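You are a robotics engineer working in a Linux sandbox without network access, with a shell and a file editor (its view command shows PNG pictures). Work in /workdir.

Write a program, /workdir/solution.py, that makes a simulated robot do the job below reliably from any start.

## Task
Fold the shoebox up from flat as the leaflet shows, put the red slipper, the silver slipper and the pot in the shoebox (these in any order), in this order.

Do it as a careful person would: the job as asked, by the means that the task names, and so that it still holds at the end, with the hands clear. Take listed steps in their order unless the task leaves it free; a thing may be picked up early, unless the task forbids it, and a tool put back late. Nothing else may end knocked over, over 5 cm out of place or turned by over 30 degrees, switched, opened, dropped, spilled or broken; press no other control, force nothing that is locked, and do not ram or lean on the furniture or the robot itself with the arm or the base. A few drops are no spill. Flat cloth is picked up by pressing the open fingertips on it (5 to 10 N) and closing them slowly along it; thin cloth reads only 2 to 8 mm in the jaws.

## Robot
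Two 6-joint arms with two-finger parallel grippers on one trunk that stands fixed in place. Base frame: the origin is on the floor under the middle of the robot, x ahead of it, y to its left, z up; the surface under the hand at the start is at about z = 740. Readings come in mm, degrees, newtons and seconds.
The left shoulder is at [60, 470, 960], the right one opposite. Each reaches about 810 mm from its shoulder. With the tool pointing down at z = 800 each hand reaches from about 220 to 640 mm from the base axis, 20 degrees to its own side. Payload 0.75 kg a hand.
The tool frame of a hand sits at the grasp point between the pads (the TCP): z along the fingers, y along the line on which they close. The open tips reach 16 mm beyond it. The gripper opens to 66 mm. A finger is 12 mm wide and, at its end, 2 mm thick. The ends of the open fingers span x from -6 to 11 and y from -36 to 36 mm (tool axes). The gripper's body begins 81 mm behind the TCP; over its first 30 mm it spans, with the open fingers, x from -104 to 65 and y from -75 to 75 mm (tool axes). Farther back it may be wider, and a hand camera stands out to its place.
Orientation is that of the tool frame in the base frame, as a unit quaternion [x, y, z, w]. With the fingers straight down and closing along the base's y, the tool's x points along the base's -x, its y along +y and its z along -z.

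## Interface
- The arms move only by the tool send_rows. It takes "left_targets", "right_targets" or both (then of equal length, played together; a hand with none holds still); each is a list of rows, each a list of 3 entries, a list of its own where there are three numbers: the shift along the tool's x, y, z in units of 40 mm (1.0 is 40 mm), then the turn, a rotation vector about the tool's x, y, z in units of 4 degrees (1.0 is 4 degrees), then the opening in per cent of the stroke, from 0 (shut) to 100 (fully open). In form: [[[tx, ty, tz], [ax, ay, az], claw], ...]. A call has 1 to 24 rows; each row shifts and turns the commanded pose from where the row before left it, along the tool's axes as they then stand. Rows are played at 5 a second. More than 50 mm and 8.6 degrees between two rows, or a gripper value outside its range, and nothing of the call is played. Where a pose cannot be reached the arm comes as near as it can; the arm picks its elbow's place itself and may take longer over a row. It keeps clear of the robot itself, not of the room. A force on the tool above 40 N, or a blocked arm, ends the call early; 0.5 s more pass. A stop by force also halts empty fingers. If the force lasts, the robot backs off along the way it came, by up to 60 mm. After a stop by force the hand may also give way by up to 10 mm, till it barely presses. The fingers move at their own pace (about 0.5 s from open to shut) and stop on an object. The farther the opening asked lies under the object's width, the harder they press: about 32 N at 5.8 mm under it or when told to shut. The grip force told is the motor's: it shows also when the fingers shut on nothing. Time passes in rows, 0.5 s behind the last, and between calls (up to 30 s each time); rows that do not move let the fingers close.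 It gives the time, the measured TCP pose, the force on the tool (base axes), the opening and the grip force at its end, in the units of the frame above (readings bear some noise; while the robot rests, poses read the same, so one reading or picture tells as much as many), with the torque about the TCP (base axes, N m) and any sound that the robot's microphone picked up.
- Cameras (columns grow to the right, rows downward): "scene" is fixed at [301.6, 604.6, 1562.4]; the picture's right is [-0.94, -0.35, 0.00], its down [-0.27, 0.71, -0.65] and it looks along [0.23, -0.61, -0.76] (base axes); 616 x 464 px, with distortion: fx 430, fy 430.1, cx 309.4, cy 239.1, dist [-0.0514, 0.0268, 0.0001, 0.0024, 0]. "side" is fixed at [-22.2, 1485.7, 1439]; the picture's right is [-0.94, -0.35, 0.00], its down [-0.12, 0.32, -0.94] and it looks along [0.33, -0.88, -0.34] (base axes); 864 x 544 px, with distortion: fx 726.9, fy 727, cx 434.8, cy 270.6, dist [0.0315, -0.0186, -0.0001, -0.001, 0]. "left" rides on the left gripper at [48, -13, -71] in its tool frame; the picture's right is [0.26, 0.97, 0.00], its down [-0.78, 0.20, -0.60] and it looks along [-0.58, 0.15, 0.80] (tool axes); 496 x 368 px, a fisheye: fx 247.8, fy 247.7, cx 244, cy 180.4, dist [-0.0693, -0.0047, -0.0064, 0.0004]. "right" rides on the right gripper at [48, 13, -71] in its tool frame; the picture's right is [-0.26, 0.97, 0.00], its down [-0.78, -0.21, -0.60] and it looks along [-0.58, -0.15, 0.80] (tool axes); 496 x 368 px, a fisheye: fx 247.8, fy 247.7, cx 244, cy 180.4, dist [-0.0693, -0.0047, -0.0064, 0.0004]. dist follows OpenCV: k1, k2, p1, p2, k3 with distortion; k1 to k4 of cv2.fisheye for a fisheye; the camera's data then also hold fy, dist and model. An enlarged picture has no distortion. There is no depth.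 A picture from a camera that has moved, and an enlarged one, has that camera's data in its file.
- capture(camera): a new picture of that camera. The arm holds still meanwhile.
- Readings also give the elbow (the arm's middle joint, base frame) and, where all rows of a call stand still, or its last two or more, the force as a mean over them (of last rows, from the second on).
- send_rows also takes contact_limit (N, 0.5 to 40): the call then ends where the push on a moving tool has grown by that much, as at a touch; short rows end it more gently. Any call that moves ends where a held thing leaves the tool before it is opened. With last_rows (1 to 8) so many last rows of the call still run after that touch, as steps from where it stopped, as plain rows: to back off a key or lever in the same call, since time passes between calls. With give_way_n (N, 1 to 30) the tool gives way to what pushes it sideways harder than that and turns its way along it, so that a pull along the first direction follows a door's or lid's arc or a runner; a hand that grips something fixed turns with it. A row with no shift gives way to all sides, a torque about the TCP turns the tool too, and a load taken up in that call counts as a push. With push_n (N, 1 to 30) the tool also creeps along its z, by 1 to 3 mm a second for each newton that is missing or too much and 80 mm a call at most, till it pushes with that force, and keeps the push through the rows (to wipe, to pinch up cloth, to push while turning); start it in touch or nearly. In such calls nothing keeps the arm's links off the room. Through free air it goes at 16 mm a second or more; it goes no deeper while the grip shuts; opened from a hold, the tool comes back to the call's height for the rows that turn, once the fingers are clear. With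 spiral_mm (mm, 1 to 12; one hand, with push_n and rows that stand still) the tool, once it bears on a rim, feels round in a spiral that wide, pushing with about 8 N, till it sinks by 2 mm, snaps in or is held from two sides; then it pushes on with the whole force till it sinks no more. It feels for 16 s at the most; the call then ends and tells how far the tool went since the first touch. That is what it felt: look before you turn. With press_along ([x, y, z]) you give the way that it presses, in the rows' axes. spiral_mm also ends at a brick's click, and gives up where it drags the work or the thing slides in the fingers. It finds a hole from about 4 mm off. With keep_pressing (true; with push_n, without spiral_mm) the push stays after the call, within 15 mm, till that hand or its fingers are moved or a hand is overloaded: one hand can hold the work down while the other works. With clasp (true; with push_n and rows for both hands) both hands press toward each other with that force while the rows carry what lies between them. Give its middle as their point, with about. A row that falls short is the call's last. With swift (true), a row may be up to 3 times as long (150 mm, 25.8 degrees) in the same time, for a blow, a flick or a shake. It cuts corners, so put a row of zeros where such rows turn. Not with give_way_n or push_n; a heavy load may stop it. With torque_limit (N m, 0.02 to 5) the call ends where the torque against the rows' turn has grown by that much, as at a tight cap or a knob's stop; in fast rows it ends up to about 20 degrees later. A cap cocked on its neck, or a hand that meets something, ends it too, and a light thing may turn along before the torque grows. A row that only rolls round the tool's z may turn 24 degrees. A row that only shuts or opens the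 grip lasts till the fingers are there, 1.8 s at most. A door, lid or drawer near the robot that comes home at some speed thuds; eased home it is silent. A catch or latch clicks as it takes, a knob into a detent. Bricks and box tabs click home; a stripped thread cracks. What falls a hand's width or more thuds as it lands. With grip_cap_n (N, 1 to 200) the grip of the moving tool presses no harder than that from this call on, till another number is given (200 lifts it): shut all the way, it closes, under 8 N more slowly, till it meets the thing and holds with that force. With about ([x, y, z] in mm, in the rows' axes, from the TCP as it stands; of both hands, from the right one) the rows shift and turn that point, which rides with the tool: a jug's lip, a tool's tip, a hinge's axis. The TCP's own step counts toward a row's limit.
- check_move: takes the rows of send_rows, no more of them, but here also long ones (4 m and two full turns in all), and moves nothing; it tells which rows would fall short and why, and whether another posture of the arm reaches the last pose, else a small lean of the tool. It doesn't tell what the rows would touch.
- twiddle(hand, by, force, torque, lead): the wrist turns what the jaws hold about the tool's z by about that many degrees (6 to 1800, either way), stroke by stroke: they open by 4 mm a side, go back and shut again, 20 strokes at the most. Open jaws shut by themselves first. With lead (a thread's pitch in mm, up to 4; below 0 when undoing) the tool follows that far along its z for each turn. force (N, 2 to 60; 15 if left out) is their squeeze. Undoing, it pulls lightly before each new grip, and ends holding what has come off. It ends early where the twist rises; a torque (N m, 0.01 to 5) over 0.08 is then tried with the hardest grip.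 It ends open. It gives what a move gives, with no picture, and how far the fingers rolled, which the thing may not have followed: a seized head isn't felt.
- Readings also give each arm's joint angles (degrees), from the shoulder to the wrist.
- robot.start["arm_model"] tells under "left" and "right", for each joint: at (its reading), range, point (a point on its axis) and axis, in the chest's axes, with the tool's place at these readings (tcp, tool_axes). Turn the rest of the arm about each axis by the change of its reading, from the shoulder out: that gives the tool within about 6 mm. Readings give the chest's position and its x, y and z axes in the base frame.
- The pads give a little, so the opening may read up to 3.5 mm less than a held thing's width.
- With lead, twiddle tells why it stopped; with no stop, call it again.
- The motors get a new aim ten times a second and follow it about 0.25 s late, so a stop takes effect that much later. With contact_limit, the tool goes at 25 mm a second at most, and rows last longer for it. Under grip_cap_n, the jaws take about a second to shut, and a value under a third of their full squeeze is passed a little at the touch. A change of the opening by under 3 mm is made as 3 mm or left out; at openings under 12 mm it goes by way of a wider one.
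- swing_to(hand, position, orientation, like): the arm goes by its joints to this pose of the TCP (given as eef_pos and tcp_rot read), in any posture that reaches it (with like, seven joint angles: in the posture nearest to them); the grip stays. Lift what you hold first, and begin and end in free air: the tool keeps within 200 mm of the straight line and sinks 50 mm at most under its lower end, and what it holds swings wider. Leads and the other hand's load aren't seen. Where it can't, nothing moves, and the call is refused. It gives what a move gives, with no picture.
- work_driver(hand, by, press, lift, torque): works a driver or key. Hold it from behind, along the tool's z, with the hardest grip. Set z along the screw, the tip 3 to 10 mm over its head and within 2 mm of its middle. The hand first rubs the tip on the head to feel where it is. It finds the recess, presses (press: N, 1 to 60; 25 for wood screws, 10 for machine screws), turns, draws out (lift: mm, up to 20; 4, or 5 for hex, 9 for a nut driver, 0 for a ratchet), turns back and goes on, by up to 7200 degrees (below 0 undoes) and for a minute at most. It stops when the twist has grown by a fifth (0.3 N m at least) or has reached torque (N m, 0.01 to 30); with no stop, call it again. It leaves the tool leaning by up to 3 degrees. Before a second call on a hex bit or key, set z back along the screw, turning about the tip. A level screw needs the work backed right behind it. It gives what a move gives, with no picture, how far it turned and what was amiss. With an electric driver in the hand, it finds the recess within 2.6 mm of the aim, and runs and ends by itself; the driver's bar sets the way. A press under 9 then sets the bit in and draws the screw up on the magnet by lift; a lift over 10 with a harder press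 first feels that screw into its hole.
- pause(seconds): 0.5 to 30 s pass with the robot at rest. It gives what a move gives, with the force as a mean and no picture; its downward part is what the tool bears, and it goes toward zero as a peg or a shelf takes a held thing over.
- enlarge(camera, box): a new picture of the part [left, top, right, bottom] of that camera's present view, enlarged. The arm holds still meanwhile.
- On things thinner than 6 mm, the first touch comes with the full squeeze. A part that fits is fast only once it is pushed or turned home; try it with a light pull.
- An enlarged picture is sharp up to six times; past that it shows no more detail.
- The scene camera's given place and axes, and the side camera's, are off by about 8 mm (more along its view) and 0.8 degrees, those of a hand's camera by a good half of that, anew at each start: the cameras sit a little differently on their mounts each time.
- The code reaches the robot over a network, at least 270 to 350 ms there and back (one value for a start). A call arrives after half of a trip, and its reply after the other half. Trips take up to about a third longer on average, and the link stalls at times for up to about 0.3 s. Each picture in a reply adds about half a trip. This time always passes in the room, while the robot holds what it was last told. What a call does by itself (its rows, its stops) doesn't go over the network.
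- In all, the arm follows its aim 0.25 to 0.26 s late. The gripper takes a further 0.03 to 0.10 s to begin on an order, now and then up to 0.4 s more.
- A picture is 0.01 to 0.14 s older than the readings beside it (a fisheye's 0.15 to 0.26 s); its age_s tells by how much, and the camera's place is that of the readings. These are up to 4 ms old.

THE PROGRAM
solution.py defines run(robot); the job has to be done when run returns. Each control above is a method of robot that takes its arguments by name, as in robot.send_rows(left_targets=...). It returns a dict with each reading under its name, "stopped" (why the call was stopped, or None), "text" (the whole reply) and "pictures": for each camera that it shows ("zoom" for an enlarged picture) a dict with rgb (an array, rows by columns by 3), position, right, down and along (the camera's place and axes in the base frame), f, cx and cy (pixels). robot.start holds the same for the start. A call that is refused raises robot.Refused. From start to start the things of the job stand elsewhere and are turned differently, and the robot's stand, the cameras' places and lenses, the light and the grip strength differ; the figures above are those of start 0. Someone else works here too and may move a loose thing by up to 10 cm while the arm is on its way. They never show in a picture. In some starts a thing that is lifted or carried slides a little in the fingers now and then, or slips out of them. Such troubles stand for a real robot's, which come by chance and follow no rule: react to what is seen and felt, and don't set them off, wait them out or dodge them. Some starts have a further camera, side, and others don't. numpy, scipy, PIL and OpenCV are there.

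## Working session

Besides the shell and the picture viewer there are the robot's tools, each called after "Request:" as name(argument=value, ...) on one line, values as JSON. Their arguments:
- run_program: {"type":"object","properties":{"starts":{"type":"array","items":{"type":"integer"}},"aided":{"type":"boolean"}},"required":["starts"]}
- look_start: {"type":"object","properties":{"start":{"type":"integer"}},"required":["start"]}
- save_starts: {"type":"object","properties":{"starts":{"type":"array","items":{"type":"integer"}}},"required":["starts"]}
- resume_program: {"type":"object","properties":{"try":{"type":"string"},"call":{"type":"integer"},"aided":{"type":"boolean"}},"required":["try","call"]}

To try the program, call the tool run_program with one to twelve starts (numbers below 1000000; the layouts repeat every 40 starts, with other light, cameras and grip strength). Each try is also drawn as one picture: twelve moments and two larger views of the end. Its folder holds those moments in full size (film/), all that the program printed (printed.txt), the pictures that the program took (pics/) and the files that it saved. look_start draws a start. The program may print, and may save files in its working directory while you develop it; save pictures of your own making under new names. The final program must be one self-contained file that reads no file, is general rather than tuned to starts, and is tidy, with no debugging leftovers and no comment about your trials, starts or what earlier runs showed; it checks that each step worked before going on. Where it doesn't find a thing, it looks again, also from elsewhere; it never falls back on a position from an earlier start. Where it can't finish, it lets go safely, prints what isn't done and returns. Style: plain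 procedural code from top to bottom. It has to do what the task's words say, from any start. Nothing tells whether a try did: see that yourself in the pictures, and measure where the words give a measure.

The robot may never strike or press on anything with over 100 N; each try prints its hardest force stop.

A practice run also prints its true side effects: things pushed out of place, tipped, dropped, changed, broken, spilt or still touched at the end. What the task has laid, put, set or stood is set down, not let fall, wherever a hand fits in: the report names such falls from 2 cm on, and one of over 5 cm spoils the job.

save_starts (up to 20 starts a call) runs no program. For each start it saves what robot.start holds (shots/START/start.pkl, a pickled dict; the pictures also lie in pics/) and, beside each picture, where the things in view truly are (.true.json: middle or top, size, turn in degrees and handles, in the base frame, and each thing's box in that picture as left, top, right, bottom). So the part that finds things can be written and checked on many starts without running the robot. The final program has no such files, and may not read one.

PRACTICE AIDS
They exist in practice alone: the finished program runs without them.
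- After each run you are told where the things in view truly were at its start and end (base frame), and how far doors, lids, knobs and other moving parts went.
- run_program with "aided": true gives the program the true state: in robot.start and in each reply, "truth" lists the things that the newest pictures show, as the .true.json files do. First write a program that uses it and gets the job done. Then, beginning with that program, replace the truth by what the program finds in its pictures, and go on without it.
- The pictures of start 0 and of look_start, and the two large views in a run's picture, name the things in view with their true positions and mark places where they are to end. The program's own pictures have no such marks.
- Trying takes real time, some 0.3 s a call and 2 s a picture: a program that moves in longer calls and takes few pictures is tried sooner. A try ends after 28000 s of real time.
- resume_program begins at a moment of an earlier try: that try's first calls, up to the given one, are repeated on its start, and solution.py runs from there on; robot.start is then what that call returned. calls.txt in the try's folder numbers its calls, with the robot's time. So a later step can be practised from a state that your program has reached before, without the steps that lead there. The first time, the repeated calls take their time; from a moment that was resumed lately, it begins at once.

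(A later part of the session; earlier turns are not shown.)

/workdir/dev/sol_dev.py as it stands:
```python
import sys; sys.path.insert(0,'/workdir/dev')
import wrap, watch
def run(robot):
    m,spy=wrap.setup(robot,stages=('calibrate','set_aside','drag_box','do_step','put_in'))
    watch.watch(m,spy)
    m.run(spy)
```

Request:
run_program(starts=[72,73,74,75,76,77,78,79,80,85])

```text
start 72: the program ran to its end; ended at 761 s after 341 calls; force stops 0; side effects: none; picture: runs/051_start72/film.png
truly, at the start (base frame, mm): shoebox middle [447.0, -32.0, 741.0], turned -65.0 degrees; red slipper middle [403.0, 311.0, 758.0], turned -89.0 degrees; shoebox inside top [451.0, -31.0, 742.0], turned -65.0 degrees; silver slipper middle [364.0, -329.0, 758.0], turned 162.0 degrees; pot middle [559.0, -290.0, 759.0], turned -87.0 degrees; shoebox left wall top middle [378.0, 118.0, 741.0], turned to 0.0 degrees (shut 90.0, open 0.0); shoebox left outer wall middle [391.0, 90.0, 741.0], turned to 0.0 degrees (shut 90.0, open 0.0); shoebox left inner wall middle [365.0, 145.0, 741.0], turned to 0.0 degrees (shut 90.0, open 0.0); shoebox left front ear middle [296.0, 50.0, 741.0], turned to 0.0 degrees (shut 90.0, open 0.0); shoebox left back ear middle [483.0, 136.0, 741.0], turned to 0.0 degrees (shut 90.0, open 0.0); shoebox front wall middle [352.0, -76.0, 741.0], turned to 0.0 degrees (shut 90.0, open 0.0); shoebox right front ear middle [411.0, -201.0, 741.0], turned to 0.0 degrees (shut 90.0, open 0.0); shoebox back wall middle [542.0, 11.0, 741.0], turned to 0.0 degrees (shut 90.0, open 0.0); shoebox right outer wall middle [503.0, -155.0, 741.0], turned to 0.0 degrees (shut 90.0, open 0.0); shoebox right wall top middle [516.0, -183.0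, 741.0], turned to 0.0 degrees (shut 90.0, open 0.0); shoebox right inner wall middle [529.0, -210.0, 741.0], turned to 0.0 degrees (shut 90.0, open 0.0)
truly, at the end (base frame, mm): shoebox middle [370.0, 5.0, 741.0], turned -84.0 degrees; red slipper middle [363.0, 56.0, 760.0], turned -84.0 degrees; shoebox inside top [374.0, 6.0, 742.0], turned -84.0 degrees; silver slipper middle [373.0, -9.0, 760.0], turned 96.0 degrees; pot middle [377.0, -65.0, 761.0], turned -92.0 degrees; shoebox left wall top middle [359.0, 108.0, 798.0], turned to 88.0 degrees (shut 90.0, open 0.0); shoebox right wall top middle [381.0, -98.0, 798.0], turned to 88.7 degrees (shut 90.0, open 0.0); shoebox right front ear middle [339.0, -102.0, 768.0], turned to 89.6 degrees (shut 90.0, open 0.0); shoebox left outer wall middle [359.0, 111.0, 770.0], turned to 89.5 degrees (shut 90.0, open 0.0); shoebox right outer wall middle [381.0, -100.0, 770.0], turned to 89.5 degrees (shut 90.0, open 0.0); shoebox left inner wall middle [359.0, 106.0, 770.0], turned to 91.2 degrees (shut 90.0, open 0.0); shoebox left front ear middle [317.0, 104.0, 768.0], turned to 89.6 degrees (shut 90.0, open 0.0); shoebox right inner wall middle [380.0, -95.0, 770.0], turned to 90.6 degrees (shut 90.0, open 0.0); shoebox left back ear middle [401.0, 113.0, 768.0], turned to 89.6 degrees (shut 90.0, open 0.0); shoebox right back ear middle [422.0, -93.0, 768.0], turned to 89.6 degrees (shut 90.0, open 0.0); shoebox front wall middle [294.0, -3.0, 770.0], turned to 89.3 degrees (shut 90.0, open 0.0)
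truly, parts that move: shoebox left wall top turns from 90 (shut) to 0 (open) degrees: 0 at the start, 0 to 101.4 on the way, 88 at the end; shoebox left outer wall turns from 90 (shut) to 0 (open) degrees: 0 at the start, -0.1 to 90.4 on the way, 89.5 at the end; shoebox left inner wall turns from 90 (shut) to 0 (open) degrees: 0 at the start, -0.1 to 101.1 on the way, 91.2 at the end; shoebox left front ear turns from 90 (shut) to 0 (open) degrees: 0 at the start, -72.8 to 160.2 on the way, 89.6 at the end; shoebox left back ear turns from 90 (shut) to 0 (open) degrees: 0 at the start, -73 to 158.1 on the way, 89.6 at the end; shoebox front wall turns from 90 (shut) to 0 (open) degrees: 0 at the start, 0 to 162.2 on the way, 89.3 at the end; shoebox right front ear turns from 90 (shut) to 0 (open) degrees: 0 at the start, -72.8 to 159.1 on the way, 89.6 at the end; shoebox back wall turns from 90 (shut) to 0 (open) degrees: 0 at the start, 0 to 162.6 on the way, 89.3 at the end

start 73: the program ran to its end; ended at 808 s after 373 calls; force stops 1, the hardest at 40 N; side effects: none; picture: runs/051_start73/film.png
truly, at the start (base frame, mm): shoebox middle [410.0, -52.0, 741.0], turned -84.0 degrees; red slipper middle [387.0, 237.0, 758.0], turned -94.0 degrees; shoebox inside top [414.0, -52.0, 742.0], turned -84.0 degrees; silver slipper middle [392.0, -346.0, 758.0], turned -74.0 degrees; pot middle [576.0, -335.0, 759.0], turned -74.0 degrees; shoebox right front ear middle [321.0, -199.0, 741.0], turned to 0.0 degrees (shut 90.0, open 0.0); shoebox right wall top middle [426.0, -217.0, 741.0], turned to 0.0 degrees (shut 90.0, open 0.0); shoebox left front ear middle [293.0, 75.0, 741.0], turned to 0.0 degrees (shut 90.0, open 0.0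); shoebox right outer wall middle [423.0, -186.0, 741.0], turned to 0.0 degrees (shut 90.0, open 0.0); shoebox right inner wall middle [429.0, -247.0, 741.0], turned to 0.0 degrees (shut 90.0, open 0.0); shoebox front wall middle [306.0, -63.0, 741.0], turned to 0.0 degrees (shut 90.0, open 0.0); shoebox left outer wall middle [396.0, 82.0, 741.0], turned to 0.0 degrees (shut 90.0, open 0.0); shoebox left wall top middle [393.0, 112.0, 741.0], turned to 0.0 degrees (shut 90.0, open 0.0); shoebox left inner wall middle [390.0, 143.0, 741.0], turned to 0.0 degrees (shut 90.0, open 0.0); shoebox right back ear middle [526.0, -179.0, 741.0], turned to 0.0 degrees (shut 90.0, open 0.0); shoebox left back ear middle [498.0, 95.0, 741.0], turned to 0.0 degrees (shut 90.0, open 0.0)
truly, at the end (base frame, mm): shoebox middle [369.0, -10.0, 741.0], turned -83.0 degrees; red slipper middle [362.0, 41.0, 760.0], turned -81.0 degrees; shoebox inside top [373.0, -10.0, 742.0], turned -83.0 degrees; silver slipper middle [375.0, -25.0, 760.0], turned -86.0 degrees; pot middle [379.0, -71.0, 761.0], turned -13.0 degrees; shoebox right wall top middle [382.0, -113.0, 798.0], turned to 96.8 degrees (shut 90.0, open 0.0); shoebox right front ear middle [341.0, -118.0, 768.0], turned to 89.6 degrees (shut 90.0, open 0.0); shoebox left wall top middle [356.0, 93.0, 798.0], turned to 88.5 degrees (shut 90.0, open 0.0); shoebox right outer wall middle [383.0, -115.0, 770.0], turned to 89.6 degrees (shut 90.0, open 0.0); shoebox right inner wall middle [382.0, -111.0, 769.0], turned to 83.6 degrees (shut 90.0, open 0.0); shoebox left outer wall middle [356.0, 95.0, 770.0], turned to 89.5 degrees (shut 90.0, open 0.0); shoebox left inner wall middle [357.0, 90.0, 770.0], turned to 90.8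 degrees (shut 90.0, open 0.0); shoebox left back ear middle [398.0, 98.0, 768.0], turned to 89.6 degrees (shut 90.0, open 0.0); shoebox left front ear middle [315.0, 87.0, 768.0], turned to 89.6 degrees (shut 90.0, open 0.0); shoebox right back ear middle [424.0, -108.0, 768.0], turned to 89.6 degrees (shut 90.0, open 0.0); shoebox front wall middle [294.0, -20.0, 770.0], turned to 89.7 degrees (shut 90.0, open 0.0)
truly, parts that move: shoebox right front ear turns from 90 (shut) to 0 (open) degrees: 0 at the start, -72.1 to 159.5 on the way, 89.6 at the end; shoebox right wall top turns from 90 (shut) to 0 (open) degrees: 0 at the start, 0 to 104.3 on the way, 96.8 at the end; shoebox left front ear turns from 90 (shut) to 0 (open) degrees: 0 at the start, -72.1 to 159.7 on the way, 89.6 at the end; shoebox right outer wall turns from 90 (shut) to 0 (open) degrees: 0 at the start, -0.1 to 90.4 on the way, 89.6 at the end; shoebox right inner wall turns from 90 (shut) to 0 (open) degrees: 0 at the start, 0 to 107 on the way, 83.6 at the end; shoebox front wall turns from 90 (shut) to 0 (open) degrees: 0 at the start, 0 to 162.1 on the way, 89.7 at the end; shoebox left outer wall turns from 90 (shut) to 0 (open) degrees: 0 at the start, -0.1 to 90.4 on the way, 89.5 at the end; shoebox left wall top turns from 90 (shut) to 0 (open) degrees: 0 at the start, 0 to 101.1 on the way, 88.5 at the end

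start 74: the program ran to its end; ended at 893 s after 401 calls; force stops 1, the hardest at 40 N; side effects: none; picture: runs/051_start74/film.png
truly, at the start (base frame, mm): shoebox middle [449.0, -94.0, 741.0], turned -100.0 degrees; red slipper middle [415.0, 275.0, 758.0], turned 164.0 degrees; shoebox inside top [453.0, -95.0, 742.0], turned -100.0 degrees; silver slipper middle [399.0, -376.0, 758.0], turned -92.0 degrees; pot middle [554.0, -341.0, 759.0], turned -63.0 degrees; shoebox right front ear middle [324.0, -213.0, 741.0], turned to 0.0 degrees (shut 90.0, open 0.0); shoebox right wall top middle [421.0, -257.0, 741.0], turned to 0.0 degrees (shut 90.0, open 0.0); shoebox right outer wall middle [426.0, -227.0, 741.0], turned to 0.0 degrees (shut 90.0, open 0.0); shoebox right inner wall middle [416.0, -287.0, 741.0], turned to 0.0 degrees (shut 90.0, open 0.0); shoebox left front ear middle [370.0, 59.0, 741.0], turned to 0.0 degrees (shut 90.0, open 0.0); shoebox front wall middle [345.0, -76.0, 741.0], turned to 0.0 degrees (shut 90.0, open 0.0); shoebox right back ear middle [527.0, -247.0, 741.0], turned to 0.0 degrees (shut 90.0, open 0.0); shoebox left outer wall middle [471.0, 39.0, 741.0], turned to 0.0 degrees (shut 90.0, open 0.0); shoebox left wall top middle [476.0, 69.0, 741.0], turned to 0.0 degrees (shut 90.0, open 0.0); shoebox back wall middle [552.0, -111.0, 741.0], turned to 0.0 degrees (shut 90.0, open 0.0); shoebox left inner wall middle [481.0, 99.0, 741.0], turned to 0.0 degrees (shut 90.0, open 0.0)
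truly, at the end (base frame, mm): shoebox middle [366.0, 5.0, 741.0], turned -82.0 degrees; red slipper middle [360.0, 53.0, 760.0], turned 99.0 degrees; shoebox inside top [370.0, 6.0, 742.0], turned -82.0 degrees; silver slipper middle [365.0, -10.0, 760.0], turned -82.0 degrees; pot middle [374.0, -64.0, 761.0], turned -66.0 degrees; shoebox left wall top middle [351.0, 108.0, 798.0], turned to 88.0 degrees (shut 90.0, open 0.0); shoebox right wall top middle [380.0, -97.0, 798.0], turned to 88.5 degrees (shut 90.0, open 0.0); shoebox left outer wall middle [351.0, 110.0, 770.0], turned to 89.5 degrees (shut 90.0, open 0.0); shoebox right front ear middle [339.0, -103.0, 768.0], turned to 89.6 degrees (shut 90.0, open 0.0); shoebox left back ear middle [392.0, 114.0, 768.0], turned to 89.6 degrees (shut 90.0, open 0.0); shoebox left inner wall middle [352.0, 105.0, 770.0], turned to 91.2 degrees (shut 90.0, open 0.0); shoebox left front ear middle [310.0, 102.0, 768.0], turned to 89.6 degrees (shut 90.0, open 0.0); shoebox right outer wall middle [381.0, -100.0, 770.0], turned to 89.5 degrees (shut 90.0, open 0.0); shoebox right inner wall middle [380.0, -95.0, 770.0], turned to 90.8 degrees (shut 90.0, open 0.0); shoebox right back ear middle [422.0, -91.0, 768.0], turned to 89.6 degrees (shut 90.0, open 0.0); shoebox front wall middle [290.0, -5.0, 770.0], turned to 89.9 degrees (shut 90.0, open 0.0)
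truly, parts that move: shoebox right front ear turns from 90 (shut) to 0 (open) degrees: 0 at the start, -73.5 to 159.7 on the way, 89.6 at the end; shoebox right wall top turns from 90 (shut) to 0 (open) degrees: 0 at the start, 0 to 101 on the way, 88.5 at the end; shoebox right outer wall turns from 90 (shut) to 0 (open) degrees: 0 at the start, -0.1 to 90.4 on the way, 89.5 at the end; shoebox right inner wall turns from 90 (shut) to 0 (open) degrees: 0 at the start, 0 to 99.1 on the way, 90.8 at the end; shoebox left front ear turns from 90 (shut) to 0 (open) degrees: 0 at the start, -73.5 to 160.3 on the way, 89.6 at the end; shoebox front wall turns from 90 (shut) to 0 (open) degrees: 0 at the start, 0 to 162.6 on the way, 89.9 at the end; shoebox right back ear turns from 90 (shut) to 0 (open) degrees: 0 at the start, -73.8 to 158.4 on the way, 89.6 at the end; shoebox left outer wall turns from 90 (shut) to 0 (open) degrees: 0 at the start, -0.1 to 90.5 on the way, 89.5 at the end

start 75: the program ran to its end; ended at 835 s after 367 calls; force stops 1, the hardest at 40 N; side effects: none; picture: runs/051_start75/film.png
truly, at the start (base frame, mm): shoebox middle [364.0, -162.0, 741.0], turned -85.0 degrees; red slipper middle [370.0, 185.0, 758.0], turned -61.0 degrees; shoebox inside top [368.0, -162.0, 742.0], turned -85.0 degrees; silver slipper middle [344.0, -453.0, 758.0], turned -79.0 degrees; pot middle [491.0, -443.0, 759.0], turned -83.0 degrees; shoebox left front ear middle [248.0, -35.0, 741.0], turned to 0.0 degrees (shut 90.0, open 0.0); shoebox left wall top middle [348.0, 3.0, 741.0], turned to 0.0 degrees (shut 90.0, open 0.0); shoebox left outer wall middle [351.0, -28.0, 741.0], turned to 0.0 degrees (shut 90.0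, open 0.0); shoebox left inner wall middle [345.0, 33.0, 741.0], turned to 0.0 degrees (shut 90.0, open 0.0); shoebox left back ear middle [453.0, -15.0, 741.0], turned to 0.0 degrees (shut 90.0, open 0.0); shoebox front wall middle [260.0, -172.0, 741.0], turned to 0.0 degrees (shut 90.0, open 0.0); shoebox right inner wall middle [382.0, -357.0, 741.0], turned to 0.0 degrees (shut 90.0, open 0.0); shoebox back wall middle [468.0, -152.0, 741.0], turned to 0.0 degrees (shut 90.0, open 0.0); shoebox right wall top middle [379.0, -327.0, 741.0], turned to 0.0 degrees (shut 90.0, open 0.0); shoebox right front ear middle [274.0, -309.0, 741.0], turned to 0.0 degrees (shut 90.0, open 0.0); shoebox right outer wall middle [377.0, -296.0, 741.0], turned to 0.0 degrees (shut 90.0, open 0.0)
truly, at the end (base frame, mm): shoebox middle [360.0, -2.0, 741.0], turned -82.0 degrees; red slipper middle [349.0, 47.0, 760.0], turned -81.0 degrees; shoebox inside top [364.0, -2.0, 742.0], turned -82.0 degrees; silver slipper middle [360.0, -15.0, 760.0], turned -80.0 degrees; pot middle [369.0, -74.0, 761.0], turned -85.0 degrees; shoebox left wall top middle [344.0, 100.0, 798.0], turned to 88.2 degrees (shut 90.0, open 0.0); shoebox right wall top middle [375.0, -105.0, 798.0], turned to 87.9 degrees (shut 90.0, open 0.0); shoebox right front ear middle [333.0, -111.0, 768.0], turned to 89.6 degrees (shut 90.0, open 0.0); shoebox left outer wall middle [344.0, 103.0, 770.0], turned to 89.5 degrees (shut 90.0, open 0.0); shoebox right outer wall middle [375.0, -107.0, 770.0], turned to 89.5 degrees (shut 90.0, open 0.0); shoebox left back ear middle [386.0, 106.0, 768.0], turned to 89.6 degrees (shut 90.0, open 0.0); shoebox left inner wall middle [345.0, 97.0, 770.0], turned to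 91.1 degrees (shut 90.0, open 0.0); shoebox right inner wall middle [375.0, -102.0, 770.0], turned to 91.4 degrees (shut 90.0, open 0.0); shoebox left front ear middle [303.0, 94.0, 768.0], turned to 89.6 degrees (shut 90.0, open 0.0); shoebox right back ear middle [416.0, -99.0, 768.0], turned to 89.6 degrees (shut 90.0, open 0.0); shoebox front wall middle [284.0, -14.0, 770.0], turned to 89.4 degrees (shut 90.0, open 0.0)
truly, parts that move: shoebox left front ear turns from 90 (shut) to 0 (open) degrees: 0 at the start, -73 to 160.3 on the way, 89.6 at the end; shoebox left wall top turns from 90 (shut) to 0 (open) degrees: 0 at the start, 0 to 103.9 on the way, 88.2 at the end; shoebox left outer wall turns from 90 (shut) to 0 (open) degrees: 0 at the start, -0.1 to 90.4 on the way, 89.5 at the end; shoebox left inner wall turns from 90 (shut) to 0 (open) degrees: 0 at the start, 0 to 106.2 on the way, 91.1 at the end; shoebox left back ear turns from 90 (shut) to 0 (open) degrees: 0 at the start, -74.2 to 158.6 on the way, 89.6 at the end; shoebox front wall turns from 90 (shut) to 0 (open) degrees: 0 at the start, 0 to 162.3 on the way, 89.4 at the end; shoebox right inner wall turns from 90 (shut) to 0 (open) degrees: 0 at the start, 0 to 105.9 on the way, 91.4 at the end; shoebox back wall turns from 90 (shut) to 0 (open) degrees: 0 at the start, 0 to 163.1 on the way, 90.1 at the end

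start 76: the program ran to its end; ended at 766 s after 330 calls; force stops 0; side effects: none; picture: runs/051_start76/film.png
truly, at the start (base frame, mm): shoebox middle [485.0, -129.0, 741.0], turned -83.0 degrees; red slipper middle [398.0, 194.0, 758.0], turned 101.0 degrees; shoebox inside top [489.0, -128.0, 742.0], turned -83.0 degrees; silver slipper middle [441.0, -468.0, 758.0], turned -162.0 degrees; pot middle [556.0, -438.0, 759.0], turned -96.0 degrees; shoebox left front ear middle [366.0, -4.0, 741.0], turned to 0.0 degrees (shut 90.0, open 0.0); shoebox right inner wall middle [508.0, -323.0, 741.0], turned to 0.0 degrees (shut 90.0, open 0.0); shoebox left outer wall middle [469.0, 5.0, 741.0], turned to 0.0 degrees (shut 90.0, open 0.0); shoebox left wall top middle [465.0, 35.0, 741.0], turned to 0.0 degrees (shut 90.0, open 0.0); shoebox right wall top middle [504.0, -293.0, 741.0], turned to 0.0 degrees (shut 90.0, open 0.0); shoebox left inner wall middle [462.0, 66.0, 741.0], turned to 0.0 degrees (shut 90.0, open 0.0); shoebox right front ear middle [398.0, -278.0, 741.0], turned to 0.0 degrees (shut 90.0, open 0.0); shoebox right outer wall middle [500.0, -262.0, 741.0], turned to 0.0 degrees (shut 90.0, open 0.0); shoebox front wall middle [381.0, -141.0, 741.0], turned to 0.0 degrees (shut 90.0, open 0.0); shoebox right back ear middle [603.0, -253.0, 741.0], turned to 0.0 degrees (shut 90.0, open 0.0); shoebox left back ear middle [571.0, 20.0, 741.0], turned to 0.0 degrees (shut 90.0, open 0.0)
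truly, at the end (base frame, mm): shoebox middle [366.0, 1.0, 741.0], turned -81.0 degrees; red slipper middle [356.0, 50.0, 760.0], turned 99.0 degrees; shoebox inside top [370.0, 1.0, 742.0], turned -81.0 degrees; silver slipper middle [368.0, -13.0, 760.0], turned -78.0 degrees; pot middle [378.0, -64.0, 761.0], turned -97.0 degrees; shoebox left wall top middle [350.0, 103.0, 798.0], turned to 88.7 degrees (shut 90.0, open 0.0); shoebox right wall top middle [382.0, -102.0, 798.0], turned to 90.3 degrees (shut 90.0, open 0.0); shoebox right front ear middle [341.0, -108.0, 768.0], turned to 89.6 degrees (shut 90.0, open 0.0); shoebox left outer wall middle [350.0, 105.0, 770.0], turned to 89.5 degrees (shut 90.0, open 0.0); shoebox left back ear middle [391.0, 109.0, 768.0], turned to 89.6 degrees (shut 90.0, open 0.0); shoebox left inner wall middle [350.0, 100.0, 770.0], turned to 90.5 degrees (shut 90.0, open 0.0); shoebox right outer wall middle [383.0, -104.0, 770.0], turned to 89.5 degrees (shut 90.0, open 0.0); shoebox left front ear middle [309.0, 96.0, 768.0], turned to 89.6 degrees (shut 90.0, open 0.0); shoebox right inner wall middle [382.0, -99.0, 770.0], turned to 89.0 degrees (shut 90.0, open 0.0); shoebox right back ear middle [423.0, -95.0, 768.0], turned to 89.6 degrees (shut 90.0, open 0.0); shoebox front wall middle [291.0, -11.0, 770.0], turned to 89.4 degrees (shut 90.0, open 0.0)
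truly, parts that move: shoebox left front ear turns from 90 (shut) to 0 (open) degrees: 0 at the start, -73.3 to 160.7 on the way, 89.6 at the end; shoebox right inner wall turns from 90 (shut) to 0 (open) degrees: 0 at the start, 0 to 104.2 on the way, 89 at the end; shoebox left outer wall turns from 90 (shut) to 0 (open) degrees: 0 at the start, -0.1 to 90.5 on the way, 89.5 at the end; shoebox left wall top turns from 90 (shut) to 0 (open) degrees: 0 at the start, -0.2 to 104.1 on the way, 88.7 at the end; shoebox right wall top turns from 90 (shut) to 0 (open) degrees: 0 at the start, 0 to 103.7 on the way, 90.3 at the end; shoebox left inner wall turns from 90 (shut) to 0 (open) degrees: 0 at the start, 0 to 96 on the way, 90.5 at the end; shoebox right front ear turns from 90 (shut) to 0 (open) degrees: 0 at the start, -73.3 to 159.5 on the way, 89.6 at the end; shoebox right outer wall turns from 90 (shut) to 0 (open) degrees: 0 at the start, -0.1 to 90.4 on the way, 89.5 at the end

start 77: the program ran to its end; ended at 770 s after 353 calls; force stops 0; side effects: none; picture: runs/051_start77/film.png
truly, at the start (base frame, mm): shoebox middle [434.0, -14.0, 741.0], turned -110.0 degrees; red slipper middle [322.0, 267.0, 758.0], turned 84.0 degrees; shoebox inside top [438.0, -15.0, 742.0], turned -110.0 degrees; silver slipper middle [362.0, -368.0, 758.0], turned 43.0 degrees; pot middle [527.0, -337.0, 759.0], turned -80.0 degrees; shoebox front wall middle [336.0, 21.0, 741.0], turned to 0.0 degrees (shut 90.0, open 0.0); shoebox left front ear middle [384.0, 150.0, 741.0], turned to 0.0 degrees (shut 90.0, open 0.0); shoebox left outer wall middle [479.0, 113.0, 741.0], turned to 0.0 degrees (shut 90.0, open 0.0); shoebox right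 front ear middle [291.0, -109.0, 741.0], turned to 0.0 degrees (shut 90.0, open 0.0); shoebox left wall top middle [490.0, 142.0, 741.0], turned to 0.0 degrees (shut 90.0, open 0.0); shoebox right inner wall middle [368.0, -198.0, 741.0], turned to 0.0 degrees (shut 90.0, open 0.0); shoebox right wall top middle [378.0, -170.0, 741.0], turned to 0.0 degrees (shut 90.0, open 0.0); shoebox right outer wall middle [389.0, -141.0, 741.0], turned to 0.0 degrees (shut 90.0, open 0.0); shoebox left inner wall middle [500.0, 170.0, 741.0], turned to 0.0 degrees (shut 90.0, open 0.0); shoebox back wall middle [533.0, -49.0, 741.0], turned to 0.0 degrees (shut 90.0, open 0.0); shoebox right back ear middle [485.0, -178.0, 741.0], turned to 0.0 degrees (shut 90.0, open 0.0)
truly, at the end (base frame, mm): shoebox middle [367.0, -3.0, 741.0], turned -85.0 degrees; red slipper middle [363.0, 49.0, 760.0], turned 95.0 degrees; shoebox inside top [371.0, -3.0, 742.0], turned -85.0 degrees; silver slipper middle [366.0, -18.0, 760.0], turned 95.0 degrees; pot middle [372.0, -69.0, 761.0], turned -85.0 degrees; shoebox right wall top middle [376.0, -106.0, 798.0], turned to 87.0 degrees (shut 90.0, open 0.0); shoebox left wall top middle [358.0, 100.0, 798.0], turned to 89.2 degrees (shut 90.0, open 0.0); shoebox right front ear middle [335.0, -110.0, 768.0], turned to 89.6 degrees (shut 90.0, open 0.0); shoebox right outer wall middle [377.0, -109.0, 770.0], turned to 89.5 degrees (shut 90.0, open 0.0); shoebox left outer wall middle [357.0, 103.0, 770.0], turned to 89.5 degrees (shut 90.0, open 0.0); shoebox right inner wall middle [376.0, -103.0, 770.0], turned to 92.3 degrees (shut 90.0, open 0.0); shoebox left inner wall middle [358.0, 97.0, 770.0], turned to 90.0 degrees (shut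 90.0, open 0.0); shoebox left front ear middle [316.0, 96.0, 768.0], turned to 89.6 degrees (shut 90.0, open 0.0); shoebox left back ear middle [399.0, 104.0, 768.0], turned to 89.6 degrees (shut 90.0, open 0.0); shoebox right back ear middle [418.0, -102.0, 768.0], turned to 89.6 degrees (shut 90.0, open 0.0); shoebox front wall middle [291.0, -10.0, 770.0], turned to 89.3 degrees (shut 90.0, open 0.0)
truly, parts that move: shoebox front wall turns from 90 (shut) to 0 (open) degrees: 0 at the start, 0 to 162.1 on the way, 89.3 at the end; shoebox left front ear turns from 90 (shut) to 0 (open) degrees: 0 at the start, -72.4 to 159.3 on the way, 89.6 at the end; shoebox left outer wall turns from 90 (shut) to 0 (open) degrees: 0 at the start, -0.1 to 90.4 on the way, 89.5 at the end; shoebox right front ear turns from 90 (shut) to 0 (open) degrees: 0 at the start, -72.4 to 159.7 on the way, 89.6 at the end; shoebox left wall top turns from 90 (shut) to 0 (open) degrees: 0 at the start, 0 to 104.1 on the way, 89.2 at the end; shoebox right inner wall turns from 90 (shut) to 0 (open) degrees: 0 at the start, 0 to 106.2 on the way, 92.3 at the end; shoebox right wall top turns from 90 (shut) to 0 (open) degrees: 0 at the start, 0 to 101.5 on the way, 87 at the end; shoebox right outer wall turns from 90 (shut) to 0 (open) degrees: 0 at the start, -0.1 to 90.5 on the way, 89.5 at the end

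start 78: the program ran to its end; ended at 814 s after 358 calls; force stops 0; side effects: none; picture: runs/051_start78/film.png
truly, at the start (base frame, mm): shoebox middle [443.0, -110.0, 741.0], turned 85.0 degrees; red slipper middle [372.0, 296.0, 758.0], turned -5.0 degrees; shoebox inside top [439.0, -109.0, 742.0], turned 85.0 degrees; silver slipper middle [359.0, -379.0, 758.0], turned 113.0 degrees; pot middle [558.0, -341.0, 759.0], turned -87.0 degrees; shoebox right back ear middle [352.0, 37.0, 741.0], turned to 0.0 degrees (shut 90.0, open 0.0); shoebox right outer wall middle [455.0, 24.0, 741.0], turned to 0.0 degrees (shut 90.0, open 0.0); shoebox right wall top middle [457.0, 55.0, 741.0], turned to 0.0 degrees (shut 90.0, open 0.0); shoebox right inner wall middle [460.0, 85.0, 741.0], turned to 0.0 degrees (shut 90.0, open 0.0); shoebox back wall middle [338.0, -100.0, 741.0], turned to -0.0 degrees (shut 90.0, open 0.0); shoebox left inner wall middle [425.0, -305.0, 741.0], turned to 0.0 degrees (shut 90.0, open 0.0); shoebox left wall top middle [428.0, -274.0, 741.0], turned to 0.0 degrees (shut 90.0, open 0.0); shoebox right front ear middle [557.0, 18.0, 741.0], turned to 0.0 degrees (shut 90.0, open 0.0); shoebox left back ear middle [328.0, -238.0, 741.0], turned to 0.0 degrees (shut 90.0, open 0.0); shoebox left outer wall middle [431.0, -244.0, 741.0], turned to 0.0 degrees (shut 90.0, open 0.0); shoebox front wall middle [547.0, -119.0, 741.0], turned to 0.0 degrees (shut 90.0, open 0.0)
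truly, at the end (base frame, mm): shoebox middle [371.0, 3.0, 741.0], turned 98.0 degrees; red slipper middle [361.0, 52.0, 760.0], turned -82.0 degrees; shoebox inside top [367.0, 2.0, 742.0], turned 98.0 degrees; silver slipper middle [374.0, -10.0, 760.0], turned 99.0 degrees; pot middle [379.0, -60.0, 761.0], turned -91.0 degrees; shoebox left wall top middle [385.0, -100.0, 798.0], turned to 88.2 degrees (shut 90.0, open 0.0); shoebox right wall top middle [357.0, 106.0, 798.0], turned to 88.4 degrees (shut 90.0, open 0.0); shoebox left back ear middle [343.0, -106.0, 768.0], turned to 89.6 degrees (shut 90.0, open 0.0); shoebox left outer wall middle [385.0, -102.0, 770.0], turned to 89.5 degrees (shut 90.0, open 0.0); shoebox right outer wall middle [357.0, 108.0, 770.0], turned to 89.5 degrees (shut 90.0, open 0.0); shoebox left inner wall middle [384.0, -97.0, 770.0], turned to 91.0 degrees (shut 90.0, open 0.0); shoebox right inner wall middle [358.0, 103.0, 770.0], turned to 90.9 degrees (shut 90.0, open 0.0); shoebox right front ear middle [399.0, 111.0, 768.0], turned to 89.6 degrees (shut 90.0, open 0.0); shoebox right back ear middle [316.0, 100.0, 768.0], turned to 89.6 degrees (shut 90.0, open 0.0); shoebox left front ear middle [426.0, -95.0, 768.0], turned to 89.6 degrees (shut 90.0, open 0.0); shoebox back wall middle [296.0, -7.0, 770.0], turned to 90.0 degrees (shut 90.0, open 0.0)
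truly, parts that move: shoebox right back ear turns from 90 (shut) to 0 (open) degrees: 0 at the start, -72.1 to 160.4 on the way, 89.6 at the end; shoebox right outer wall turns from 90 (shut) to 0 (open) degrees: 0 at the start, -0.1 to 90.4 on the way, 89.5 at the end; shoebox right wall top turns from 90 (shut) to 0 (open) degrees: 0 at the start, 0 to 101.3 on the way, 88.4 at the end; shoebox right inner wall turns from 90 (shut) to 0 (open) degrees: 0 at the start, 0 to 100.3 on the way, 90.9 at the end; shoebox back wall turns from 90 (shut) to 0 (open) degrees: -0 at the start, -0 to 162 on the way, 90 at the end; shoebox left inner wall turns from 90 (shut) to 0 (open) degrees: 0 at the start, 0 to 105.7 on the way, 91 at the end; shoebox left wall top turns from 90 (shut) to 0 (open) degrees: 0 at the start, 0 to 104.1 on the way, 88.2 at the end; shoebox right front ear turns from 90 (shut) to 0 (open) degrees: 0 at the start, -73.7 to 158.6 on the way, 89.6 at the end

start 79: the program ran to its end; ended at 726 s after 333 calls; force stops 0; side effects: none; picture: runs/051_start79/film.png
truly, at the start (base frame, mm): shoebox middle [411.0, -17.0, 741.0], turned -91.0 degrees; red slipper middle [403.0, 336.0, 758.0], turned -56.0 degrees; shoebox inside top [415.0, -17.0, 742.0], turned -91.0 degrees; silver slipper middle [327.0, -298.0, 758.0], turned 14.0 degrees; pot middle [534.0, -286.0, 759.0], turned -86.0 degrees; shoebox right front ear middle [305.0, -152.0, 741.0], turned to 0.0 degrees (shut 90.0, open 0.0); shoebox right outer wall middle [408.0, -152.0, 741.0], turned to 0.0 degrees (shut 90.0, open 0.0); shoebox right wall top middle [407.0, -182.0, 741.0], turned to 0.0 degrees (shut 90.0, open 0.0); shoebox right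 inner wall middle [407.0, -213.0, 741.0], turned to 0.0 degrees (shut 90.0, open 0.0); shoebox front wall middle [307.0, -15.0, 741.0], turned to 0.0 degrees (shut 90.0, open 0.0); shoebox left front ear middle [311.0, 123.0, 741.0], turned to 0.0 degrees (shut 90.0, open 0.0); shoebox right back ear middle [511.0, -157.0, 741.0], turned to 0.0 degrees (shut 90.0, open 0.0); shoebox left outer wall middle [414.0, 117.0, 741.0], turned to 0.0 degrees (shut 90.0, open 0.0); shoebox left wall top middle [415.0, 148.0, 741.0], turned to 0.0 degrees (shut 90.0, open 0.0); shoebox left inner wall middle [416.0, 178.0, 741.0], turned to 0.0 degrees (shut 90.0, open 0.0); shoebox back wall middle [516.0, -20.0, 741.0], turned to 0.0 degrees (shut 90.0, open 0.0)
truly, at the end (base frame, mm): shoebox middle [370.0, -4.0, 741.0], turned -83.0 degrees; red slipper middle [359.0, 48.0, 760.0], turned -84.0 degrees; shoebox inside top [373.0, -4.0, 742.0], turned -83.0 degrees; silver slipper middle [371.0, -21.0, 760.0], turned -80.0 degrees; pot middle [378.0, -77.0, 761.0], turned -90.0 degrees; shoebox right wall top middle [382.0, -107.0, 798.0], turned to 87.8 degrees (shut 90.0, open 0.0); shoebox left wall top middle [357.0, 99.0, 798.0], turned to 88.0 degrees (shut 90.0, open 0.0); shoebox right front ear middle [340.0, -112.0, 768.0], turned to 89.6 degrees (shut 90.0, open 0.0); shoebox right outer wall middle [382.0, -109.0, 770.0], turned to 89.5 degrees (shut 90.0, open 0.0); shoebox right inner wall middle [382.0, -104.0, 770.0], turned to 91.5 degrees (shut 90.0, open 0.0); shoebox left outer wall middle [357.0, 101.0, 770.0], turned to 89.5 degrees (shut 90.0, open 0.0); shoebox left back ear middle [399.0, 104.0, 768.0], turned to 89.6 degrees (shut 90.0, open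 0.0); shoebox left inner wall middle [358.0, 96.0, 770.0], turned to 91.3 degrees (shut 90.0, open 0.0); shoebox left front ear middle [316.0, 94.0, 768.0], turned to 89.6 degrees (shut 90.0, open 0.0); shoebox right back ear middle [424.0, -102.0, 768.0], turned to 89.6 degrees (shut 90.0, open 0.0); shoebox front wall middle [294.0, -13.0, 770.0], turned to 89.3 degrees (shut 90.0, open 0.0)
truly, parts that move: shoebox right front ear turns from 90 (shut) to 0 (open) degrees: 0 at the start, -72.6 to 160.6 on the way, 89.6 at the end; shoebox right outer wall turns from 90 (shut) to 0 (open) degrees: 0 at the start, -0.1 to 90.4 on the way, 89.5 at the end; shoebox right wall top turns from 90 (shut) to 0 (open) degrees: 0 at the start, 0 to 103.8 on the way, 87.8 at the end; shoebox right inner wall turns from 90 (shut) to 0 (open) degrees: 0 at the start, 0 to 105.6 on the way, 91.5 at the end; shoebox front wall turns from 90 (shut) to 0 (open) degrees: 0 at the start, 0 to 162.3 on the way, 89.3 at the end; shoebox left front ear turns from 90 (shut) to 0 (open) degrees: 0 at the start, -72.6 to 160.1 on the way, 89.6 at the end; shoebox right back ear turns from 90 (shut) to 0 (open) degrees: 0 at the start, -72.4 to 157 on the way, 89.6 at the end; shoebox left outer wall turns from 90 (shut) to 0 (open) degrees: 0 at the start, -0.1 to 90.4 on the way, 89.5 at the end

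start 80: the program ran to its end; ended at 848 s after 380 calls; force stops 1, the hardest at 40 N; side effects: none; picture: runs/051_start80/film.png
truly, at the start (base frame, mm): shoebox middle [466.0, -10.0, 741.0], turned -101.0 degrees; red slipper middle [489.0, 322.0, 758.0], turned 126.0 degrees; shoebox inside top [470.0, -10.0, 742.0], turned -101.0 degrees; silver slipper middle [478.0, -307.0, 758.0], turned -26.0 degrees; pot middle [631.0, -295.0, 759.0], turned -79.0 degrees; shoebox left front ear middle [392.0, 146.0, 741.0], turned to 0.0 degrees (shut 90.0, open 0.0); shoebox front wall middle [363.0, 11.0, 741.0], turned to 0.0 degrees (shut 90.0, open 0.0); shoebox left outer wall middle [492.0, 122.0, 741.0], turned to 0.0 degrees (shut 90.0, open 0.0); shoebox left wall top middle [498.0, 153.0, 741.0], turned to 0.0 degrees (shut 90.0, open 0.0); shoebox left inner wall middle [504.0, 182.0, 741.0], turned to 0.0 degrees (shut 90.0, open 0.0); shoebox right front ear middle [338.0, -125.0, 741.0], turned to 0.0 degrees (shut 90.0, open 0.0); shoebox right wall top middle [434.0, -172.0, 741.0], turned to 0.0 degrees (shut 90.0, open 0.0); shoebox right inner wall middle [428.0, -202.0, 741.0], turned to 0.0 degrees (shut 90.0, open 0.0); shoebox right outer wall middle [440.0, -141.0, 741.0], turned to 0.0 degrees (shut 90.0, open 0.0); shoebox left back ear middle [594.0, 105.0, 741.0], turned to 0.0 degrees (shut 90.0, open 0.0); shoebox back wall middle [569.0, -30.0, 741.0], turned to 0.0 degrees (shut 90.0, open 0.0)
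truly, at the end (base frame, mm): shoebox middle [390.0, -5.0, 741.0], turned -90.0 degrees; red slipper middle [392.0, 44.0, 760.0], turned 91.0 degrees; shoebox inside top [394.0, -5.0, 742.0], turned -90.0 degrees; silver slipper middle [389.0, -22.0, 760.0], turned -93.0 degrees; pot middle [387.0, -72.0, 761.0], turned -29.0 degrees; shoebox right wall top middle [390.0, -109.0, 798.0], turned to 90.3 degrees (shut 90.0, open 0.0); shoebox right front ear middle [348.0, -109.0, 768.0], turned to 89.6 degrees (shut 90.0, open 0.0); shoebox left wall top middle [391.0, 99.0, 798.0], turned to 90.5 degrees (shut 90.0, open 0.0); shoebox right outer wall middle [390.0, -111.0, 770.0], turned to 89.5 degrees (shut 90.0, open 0.0); shoebox right inner wall middle [390.0, -106.0, 770.0], turned to 88.9 degrees (shut 90.0, open 0.0); shoebox left front ear middle [349.0, 99.0, 768.0], turned to 89.6 degrees (shut 90.0, open 0.0); shoebox right back ear middle [432.0, -109.0, 768.0], turned to 89.6 degrees (shut 90.0, open 0.0); shoebox left outer wall middle [391.0, 101.0, 770.0], turned to 89.5 degrees (shut 90.0, open 0.0); shoebox left inner wall middle [391.0, 96.0, 770.0], turned to 88.8 degrees (shut 90.0, open 0.0); shoebox left back ear middle [432.0, 99.0, 768.0], turned to 89.6 degrees (shut 90.0, open 0.0); shoebox front wall middle [314.0, -5.0, 770.0], turned to 89.5 degrees (shut 90.0, open 0.0)
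truly, parts that move: shoebox left front ear turns from 90 (shut) to 0 (open) degrees: 0 at the start, -72.6 to 160.3 on the way, 89.6 at the end; shoebox front wall turns from 90 (shut) to 0 (open) degrees: 0 at the start, 0 to 162.2 on the way, 89.5 at the end; shoebox left outer wall turns from 90 (shut) to 0 (open) degrees: 0 at the start, -0.1 to 90.4 on the way, 89.5 at the end; shoebox left wall top turns from 90 (shut) to 0 (open) degrees: 0 at the start, 0 to 104.2 on the way, 90.5 at the end; shoebox left inner wall turns from 90 (shut) to 0 (open) degrees: 0 at the start, -0.1 to 106.8 on the way, 88.8 at the end; shoebox right front ear turns from 90 (shut) to 0 (open) degrees: 0 at the start, -72.6 to 160.4 on the way, 89.6 at the end; shoebox right wall top turns from 90 (shut) to 0 (open) degrees: 0 at the start, 0 to 103.9 on the way, 90.3 at the end; shoebox right inner wall turns from 90 (shut) to 0 (open) degrees: 0 at the start, 0 to 106.7 on the way, 88.9 at the end

start 85: the program ran to its end; ended at 846 s after 374 calls; force stops 0; side effects: none; picture: runs/051_start85/film.png
truly, at the start (base frame, mm): shoebox middle [454.0, 1.0, 741.0], turned -75.0 degrees; red slipper middle [435.0, 325.0, 758.0], turned 174.0 degrees; shoebox inside top [457.0, 2.0, 742.0], turned -75.0 degrees; silver slipper middle [388.0, -284.0, 758.0], turned -93.0 degrees; pot middle [575.0, -291.0, 759.0], turned -94.0 degrees; shoebox left outer wall middle [418.0, 131.0, 741.0], turned to 0.0 degrees (shut 90.0, open 0.0); shoebox left wall top middle [410.0, 161.0, 741.0], turned to 0.0 degrees (shut 90.0, open 0.0); shoebox left inner wall middle [402.0, 190.0, 741.0], turned to 0.0 degrees (shut 90.0, open 0.0); shoebox left front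 ear middle [318.0, 107.0, 741.0], turned to 0.0 degrees (shut 90.0, open 0.0); shoebox left back ear middle [517.0, 161.0, 741.0], turned to 0.0 degrees (shut 90.0, open 0.0); shoebox front wall middle [353.0, -26.0, 741.0], turned to 0.0 degrees (shut 90.0, open 0.0); shoebox right front ear middle [390.0, -159.0, 741.0], turned to 0.0 degrees (shut 90.0, open 0.0); shoebox back wall middle [554.0, 29.0, 741.0], turned to 0.0 degrees (shut 90.0, open 0.0); shoebox right inner wall middle [505.0, -188.0, 741.0], turned to 0.0 degrees (shut 90.0, open 0.0); shoebox right wall top middle [497.0, -158.0, 741.0], turned to 0.0 degrees (shut 90.0, open 0.0); shoebox right outer wall middle [489.0, -129.0, 741.0], turned to 0.0 degrees (shut 90.0, open 0.0)
truly, at the end (base frame, mm): shoebox middle [372.0, 1.0, 741.0], turned -82.0 degrees; red slipper middle [364.0, 51.0, 760.0], turned 100.0 degrees; shoebox inside top [376.0, 2.0, 742.0], turned -82.0 degrees; silver slipper middle [375.0, -12.0, 760.0], turned -82.0 degrees; pot middle [379.0, -68.0, 761.0], turned -96.0 degrees; shoebox left wall top middle [358.0, 104.0, 798.0], turned to 88.4 degrees (shut 90.0, open 0.0); shoebox right wall top middle [386.0, -101.0, 798.0], turned to 88.0 degrees (shut 90.0, open 0.0); shoebox right front ear middle [345.0, -107.0, 768.0], turned to 89.6 degrees (shut 90.0, open 0.0); shoebox left outer wall middle [358.0, 106.0, 770.0], turned to 89.5 degrees (shut 90.0, open 0.0); shoebox right outer wall middle [387.0, -104.0, 770.0], turned to 89.5 degrees (shut 90.0, open 0.0); shoebox left inner wall middle [359.0, 101.0, 770.0], turned to 90.9 degrees (shut 90.0, open 0.0); shoebox left back ear middle [400.0, 110.0, 768.0], turned to 89.6 degrees (shut 90.0, open 0.0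); shoebox left front ear middle [317.0, 98.0, 768.0], turned to 89.6 degrees (shut 90.0, open 0.0); shoebox right inner wall middle [386.0, -99.0, 770.0], turned to 91.2 degrees (shut 90.0, open 0.0); shoebox right back ear middle [428.0, -96.0, 768.0], turned to 89.6 degrees (shut 90.0, open 0.0); shoebox front wall middle [297.0, -9.0, 770.0], turned to 89.4 degrees (shut 90.0, open 0.0)
truly, parts that move: shoebox left outer wall turns from 90 (shut) to 0 (open) degrees: 0 at the start, -0.1 to 90.4 on the way, 89.5 at the end; shoebox left wall top turns from 90 (shut) to 0 (open) degrees: 0 at the start, -0.7 to 104.1 on the way, 88.4 at the end; shoebox left inner wall turns from 90 (shut) to 0 (open) degrees: 0 at the start, -0.4 to 93.7 on the way, 90.9 at the end; shoebox left front ear turns from 90 (shut) to 0 (open) degrees: 0 at the start, -72 to 159.1 on the way, 89.6 at the end; shoebox left back ear turns from 90 (shut) to 0 (open) degrees: 0 at the start, -74.6 to 157.2 on the way, 89.6 at the end; shoebox front wall turns from 90 (shut) to 0 (open) degrees: 0 at the start, 0 to 162 on the way, 89.4 at the end; shoebox right front ear turns from 90 (shut) to 0 (open) degrees: 0 at the start, -72 to 159.8 on the way, 89.6 at the end; shoebox back wall turns from 90 (shut) to 0 (open) degrees: 0 at the start, 0 to 163.2 on the way, 89.3 at the end
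```

```bash
cd /workdir; cp solution.py dev/sol_051.py; for s in 73 74 75 80; do echo == $s; grep -v -E '^[0-9]+ [0-9.]+ s [a-z_]+$' runs/051_start$s/calls.txt | head; cat runs/051_start$s/printed.txt; done; ls runs/051_start73 runs/051_start73/film
```

```text
== 73
== 74
== 75
== 80
runs/051_start73:
calls.txt
film
film.png
pics
printed.txt
solution.py

runs/051_start73/film:
00_0s.png
01_21s.png
02_59s.png
03_110s.png
04_143s.png
05_203s.png
06_251s.png
07_352s.png
08_443s.png
09_551s.png
10_761s.png
11_808s.png
```

View /workdir/runs/051_start73/film.png

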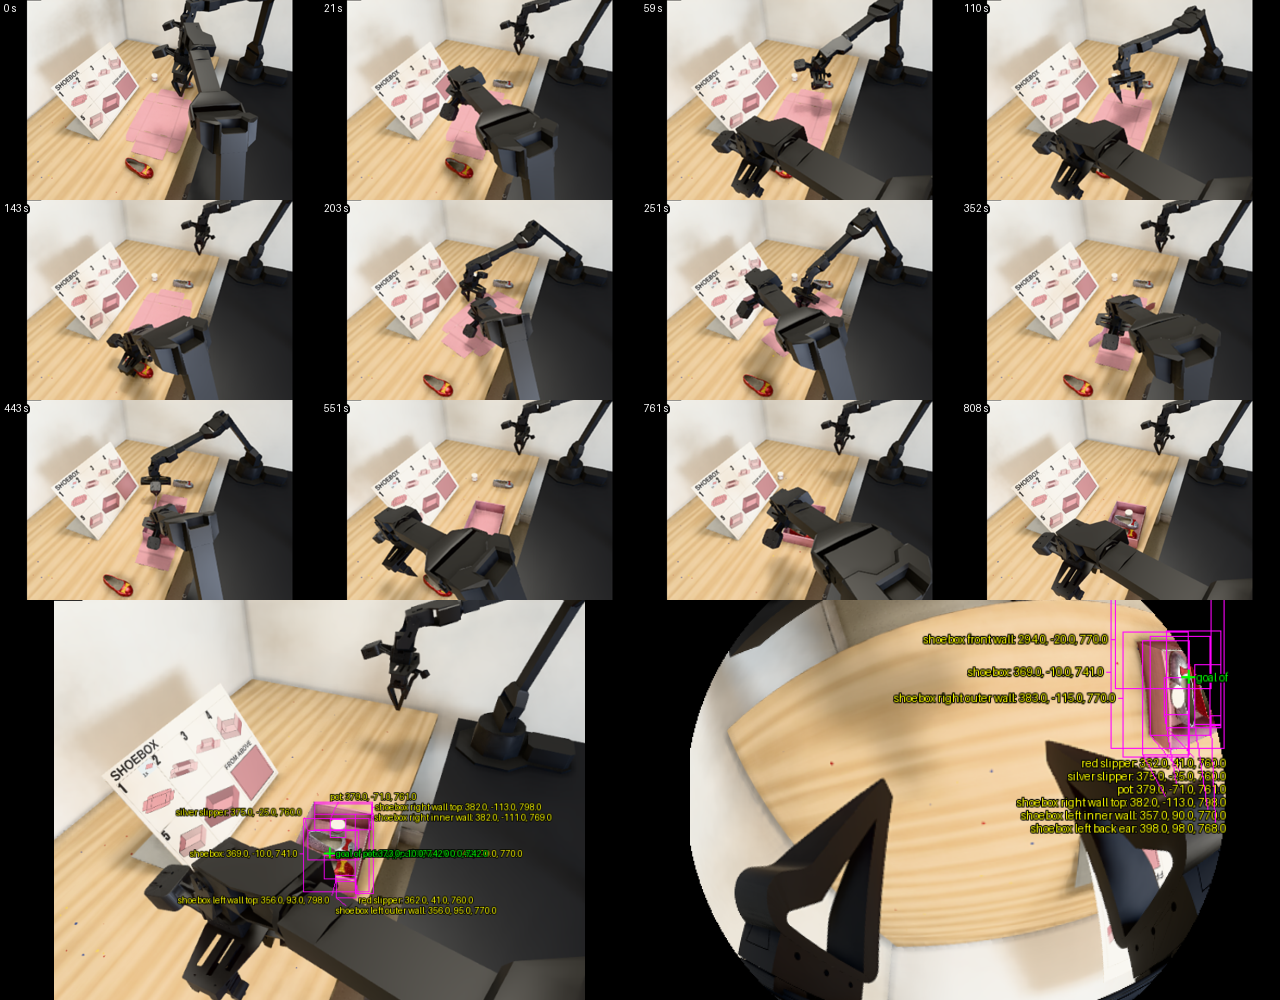

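```bash
cd /workdir; cp dev/sol_dev.py solution.py
```

```text
(no output)
```

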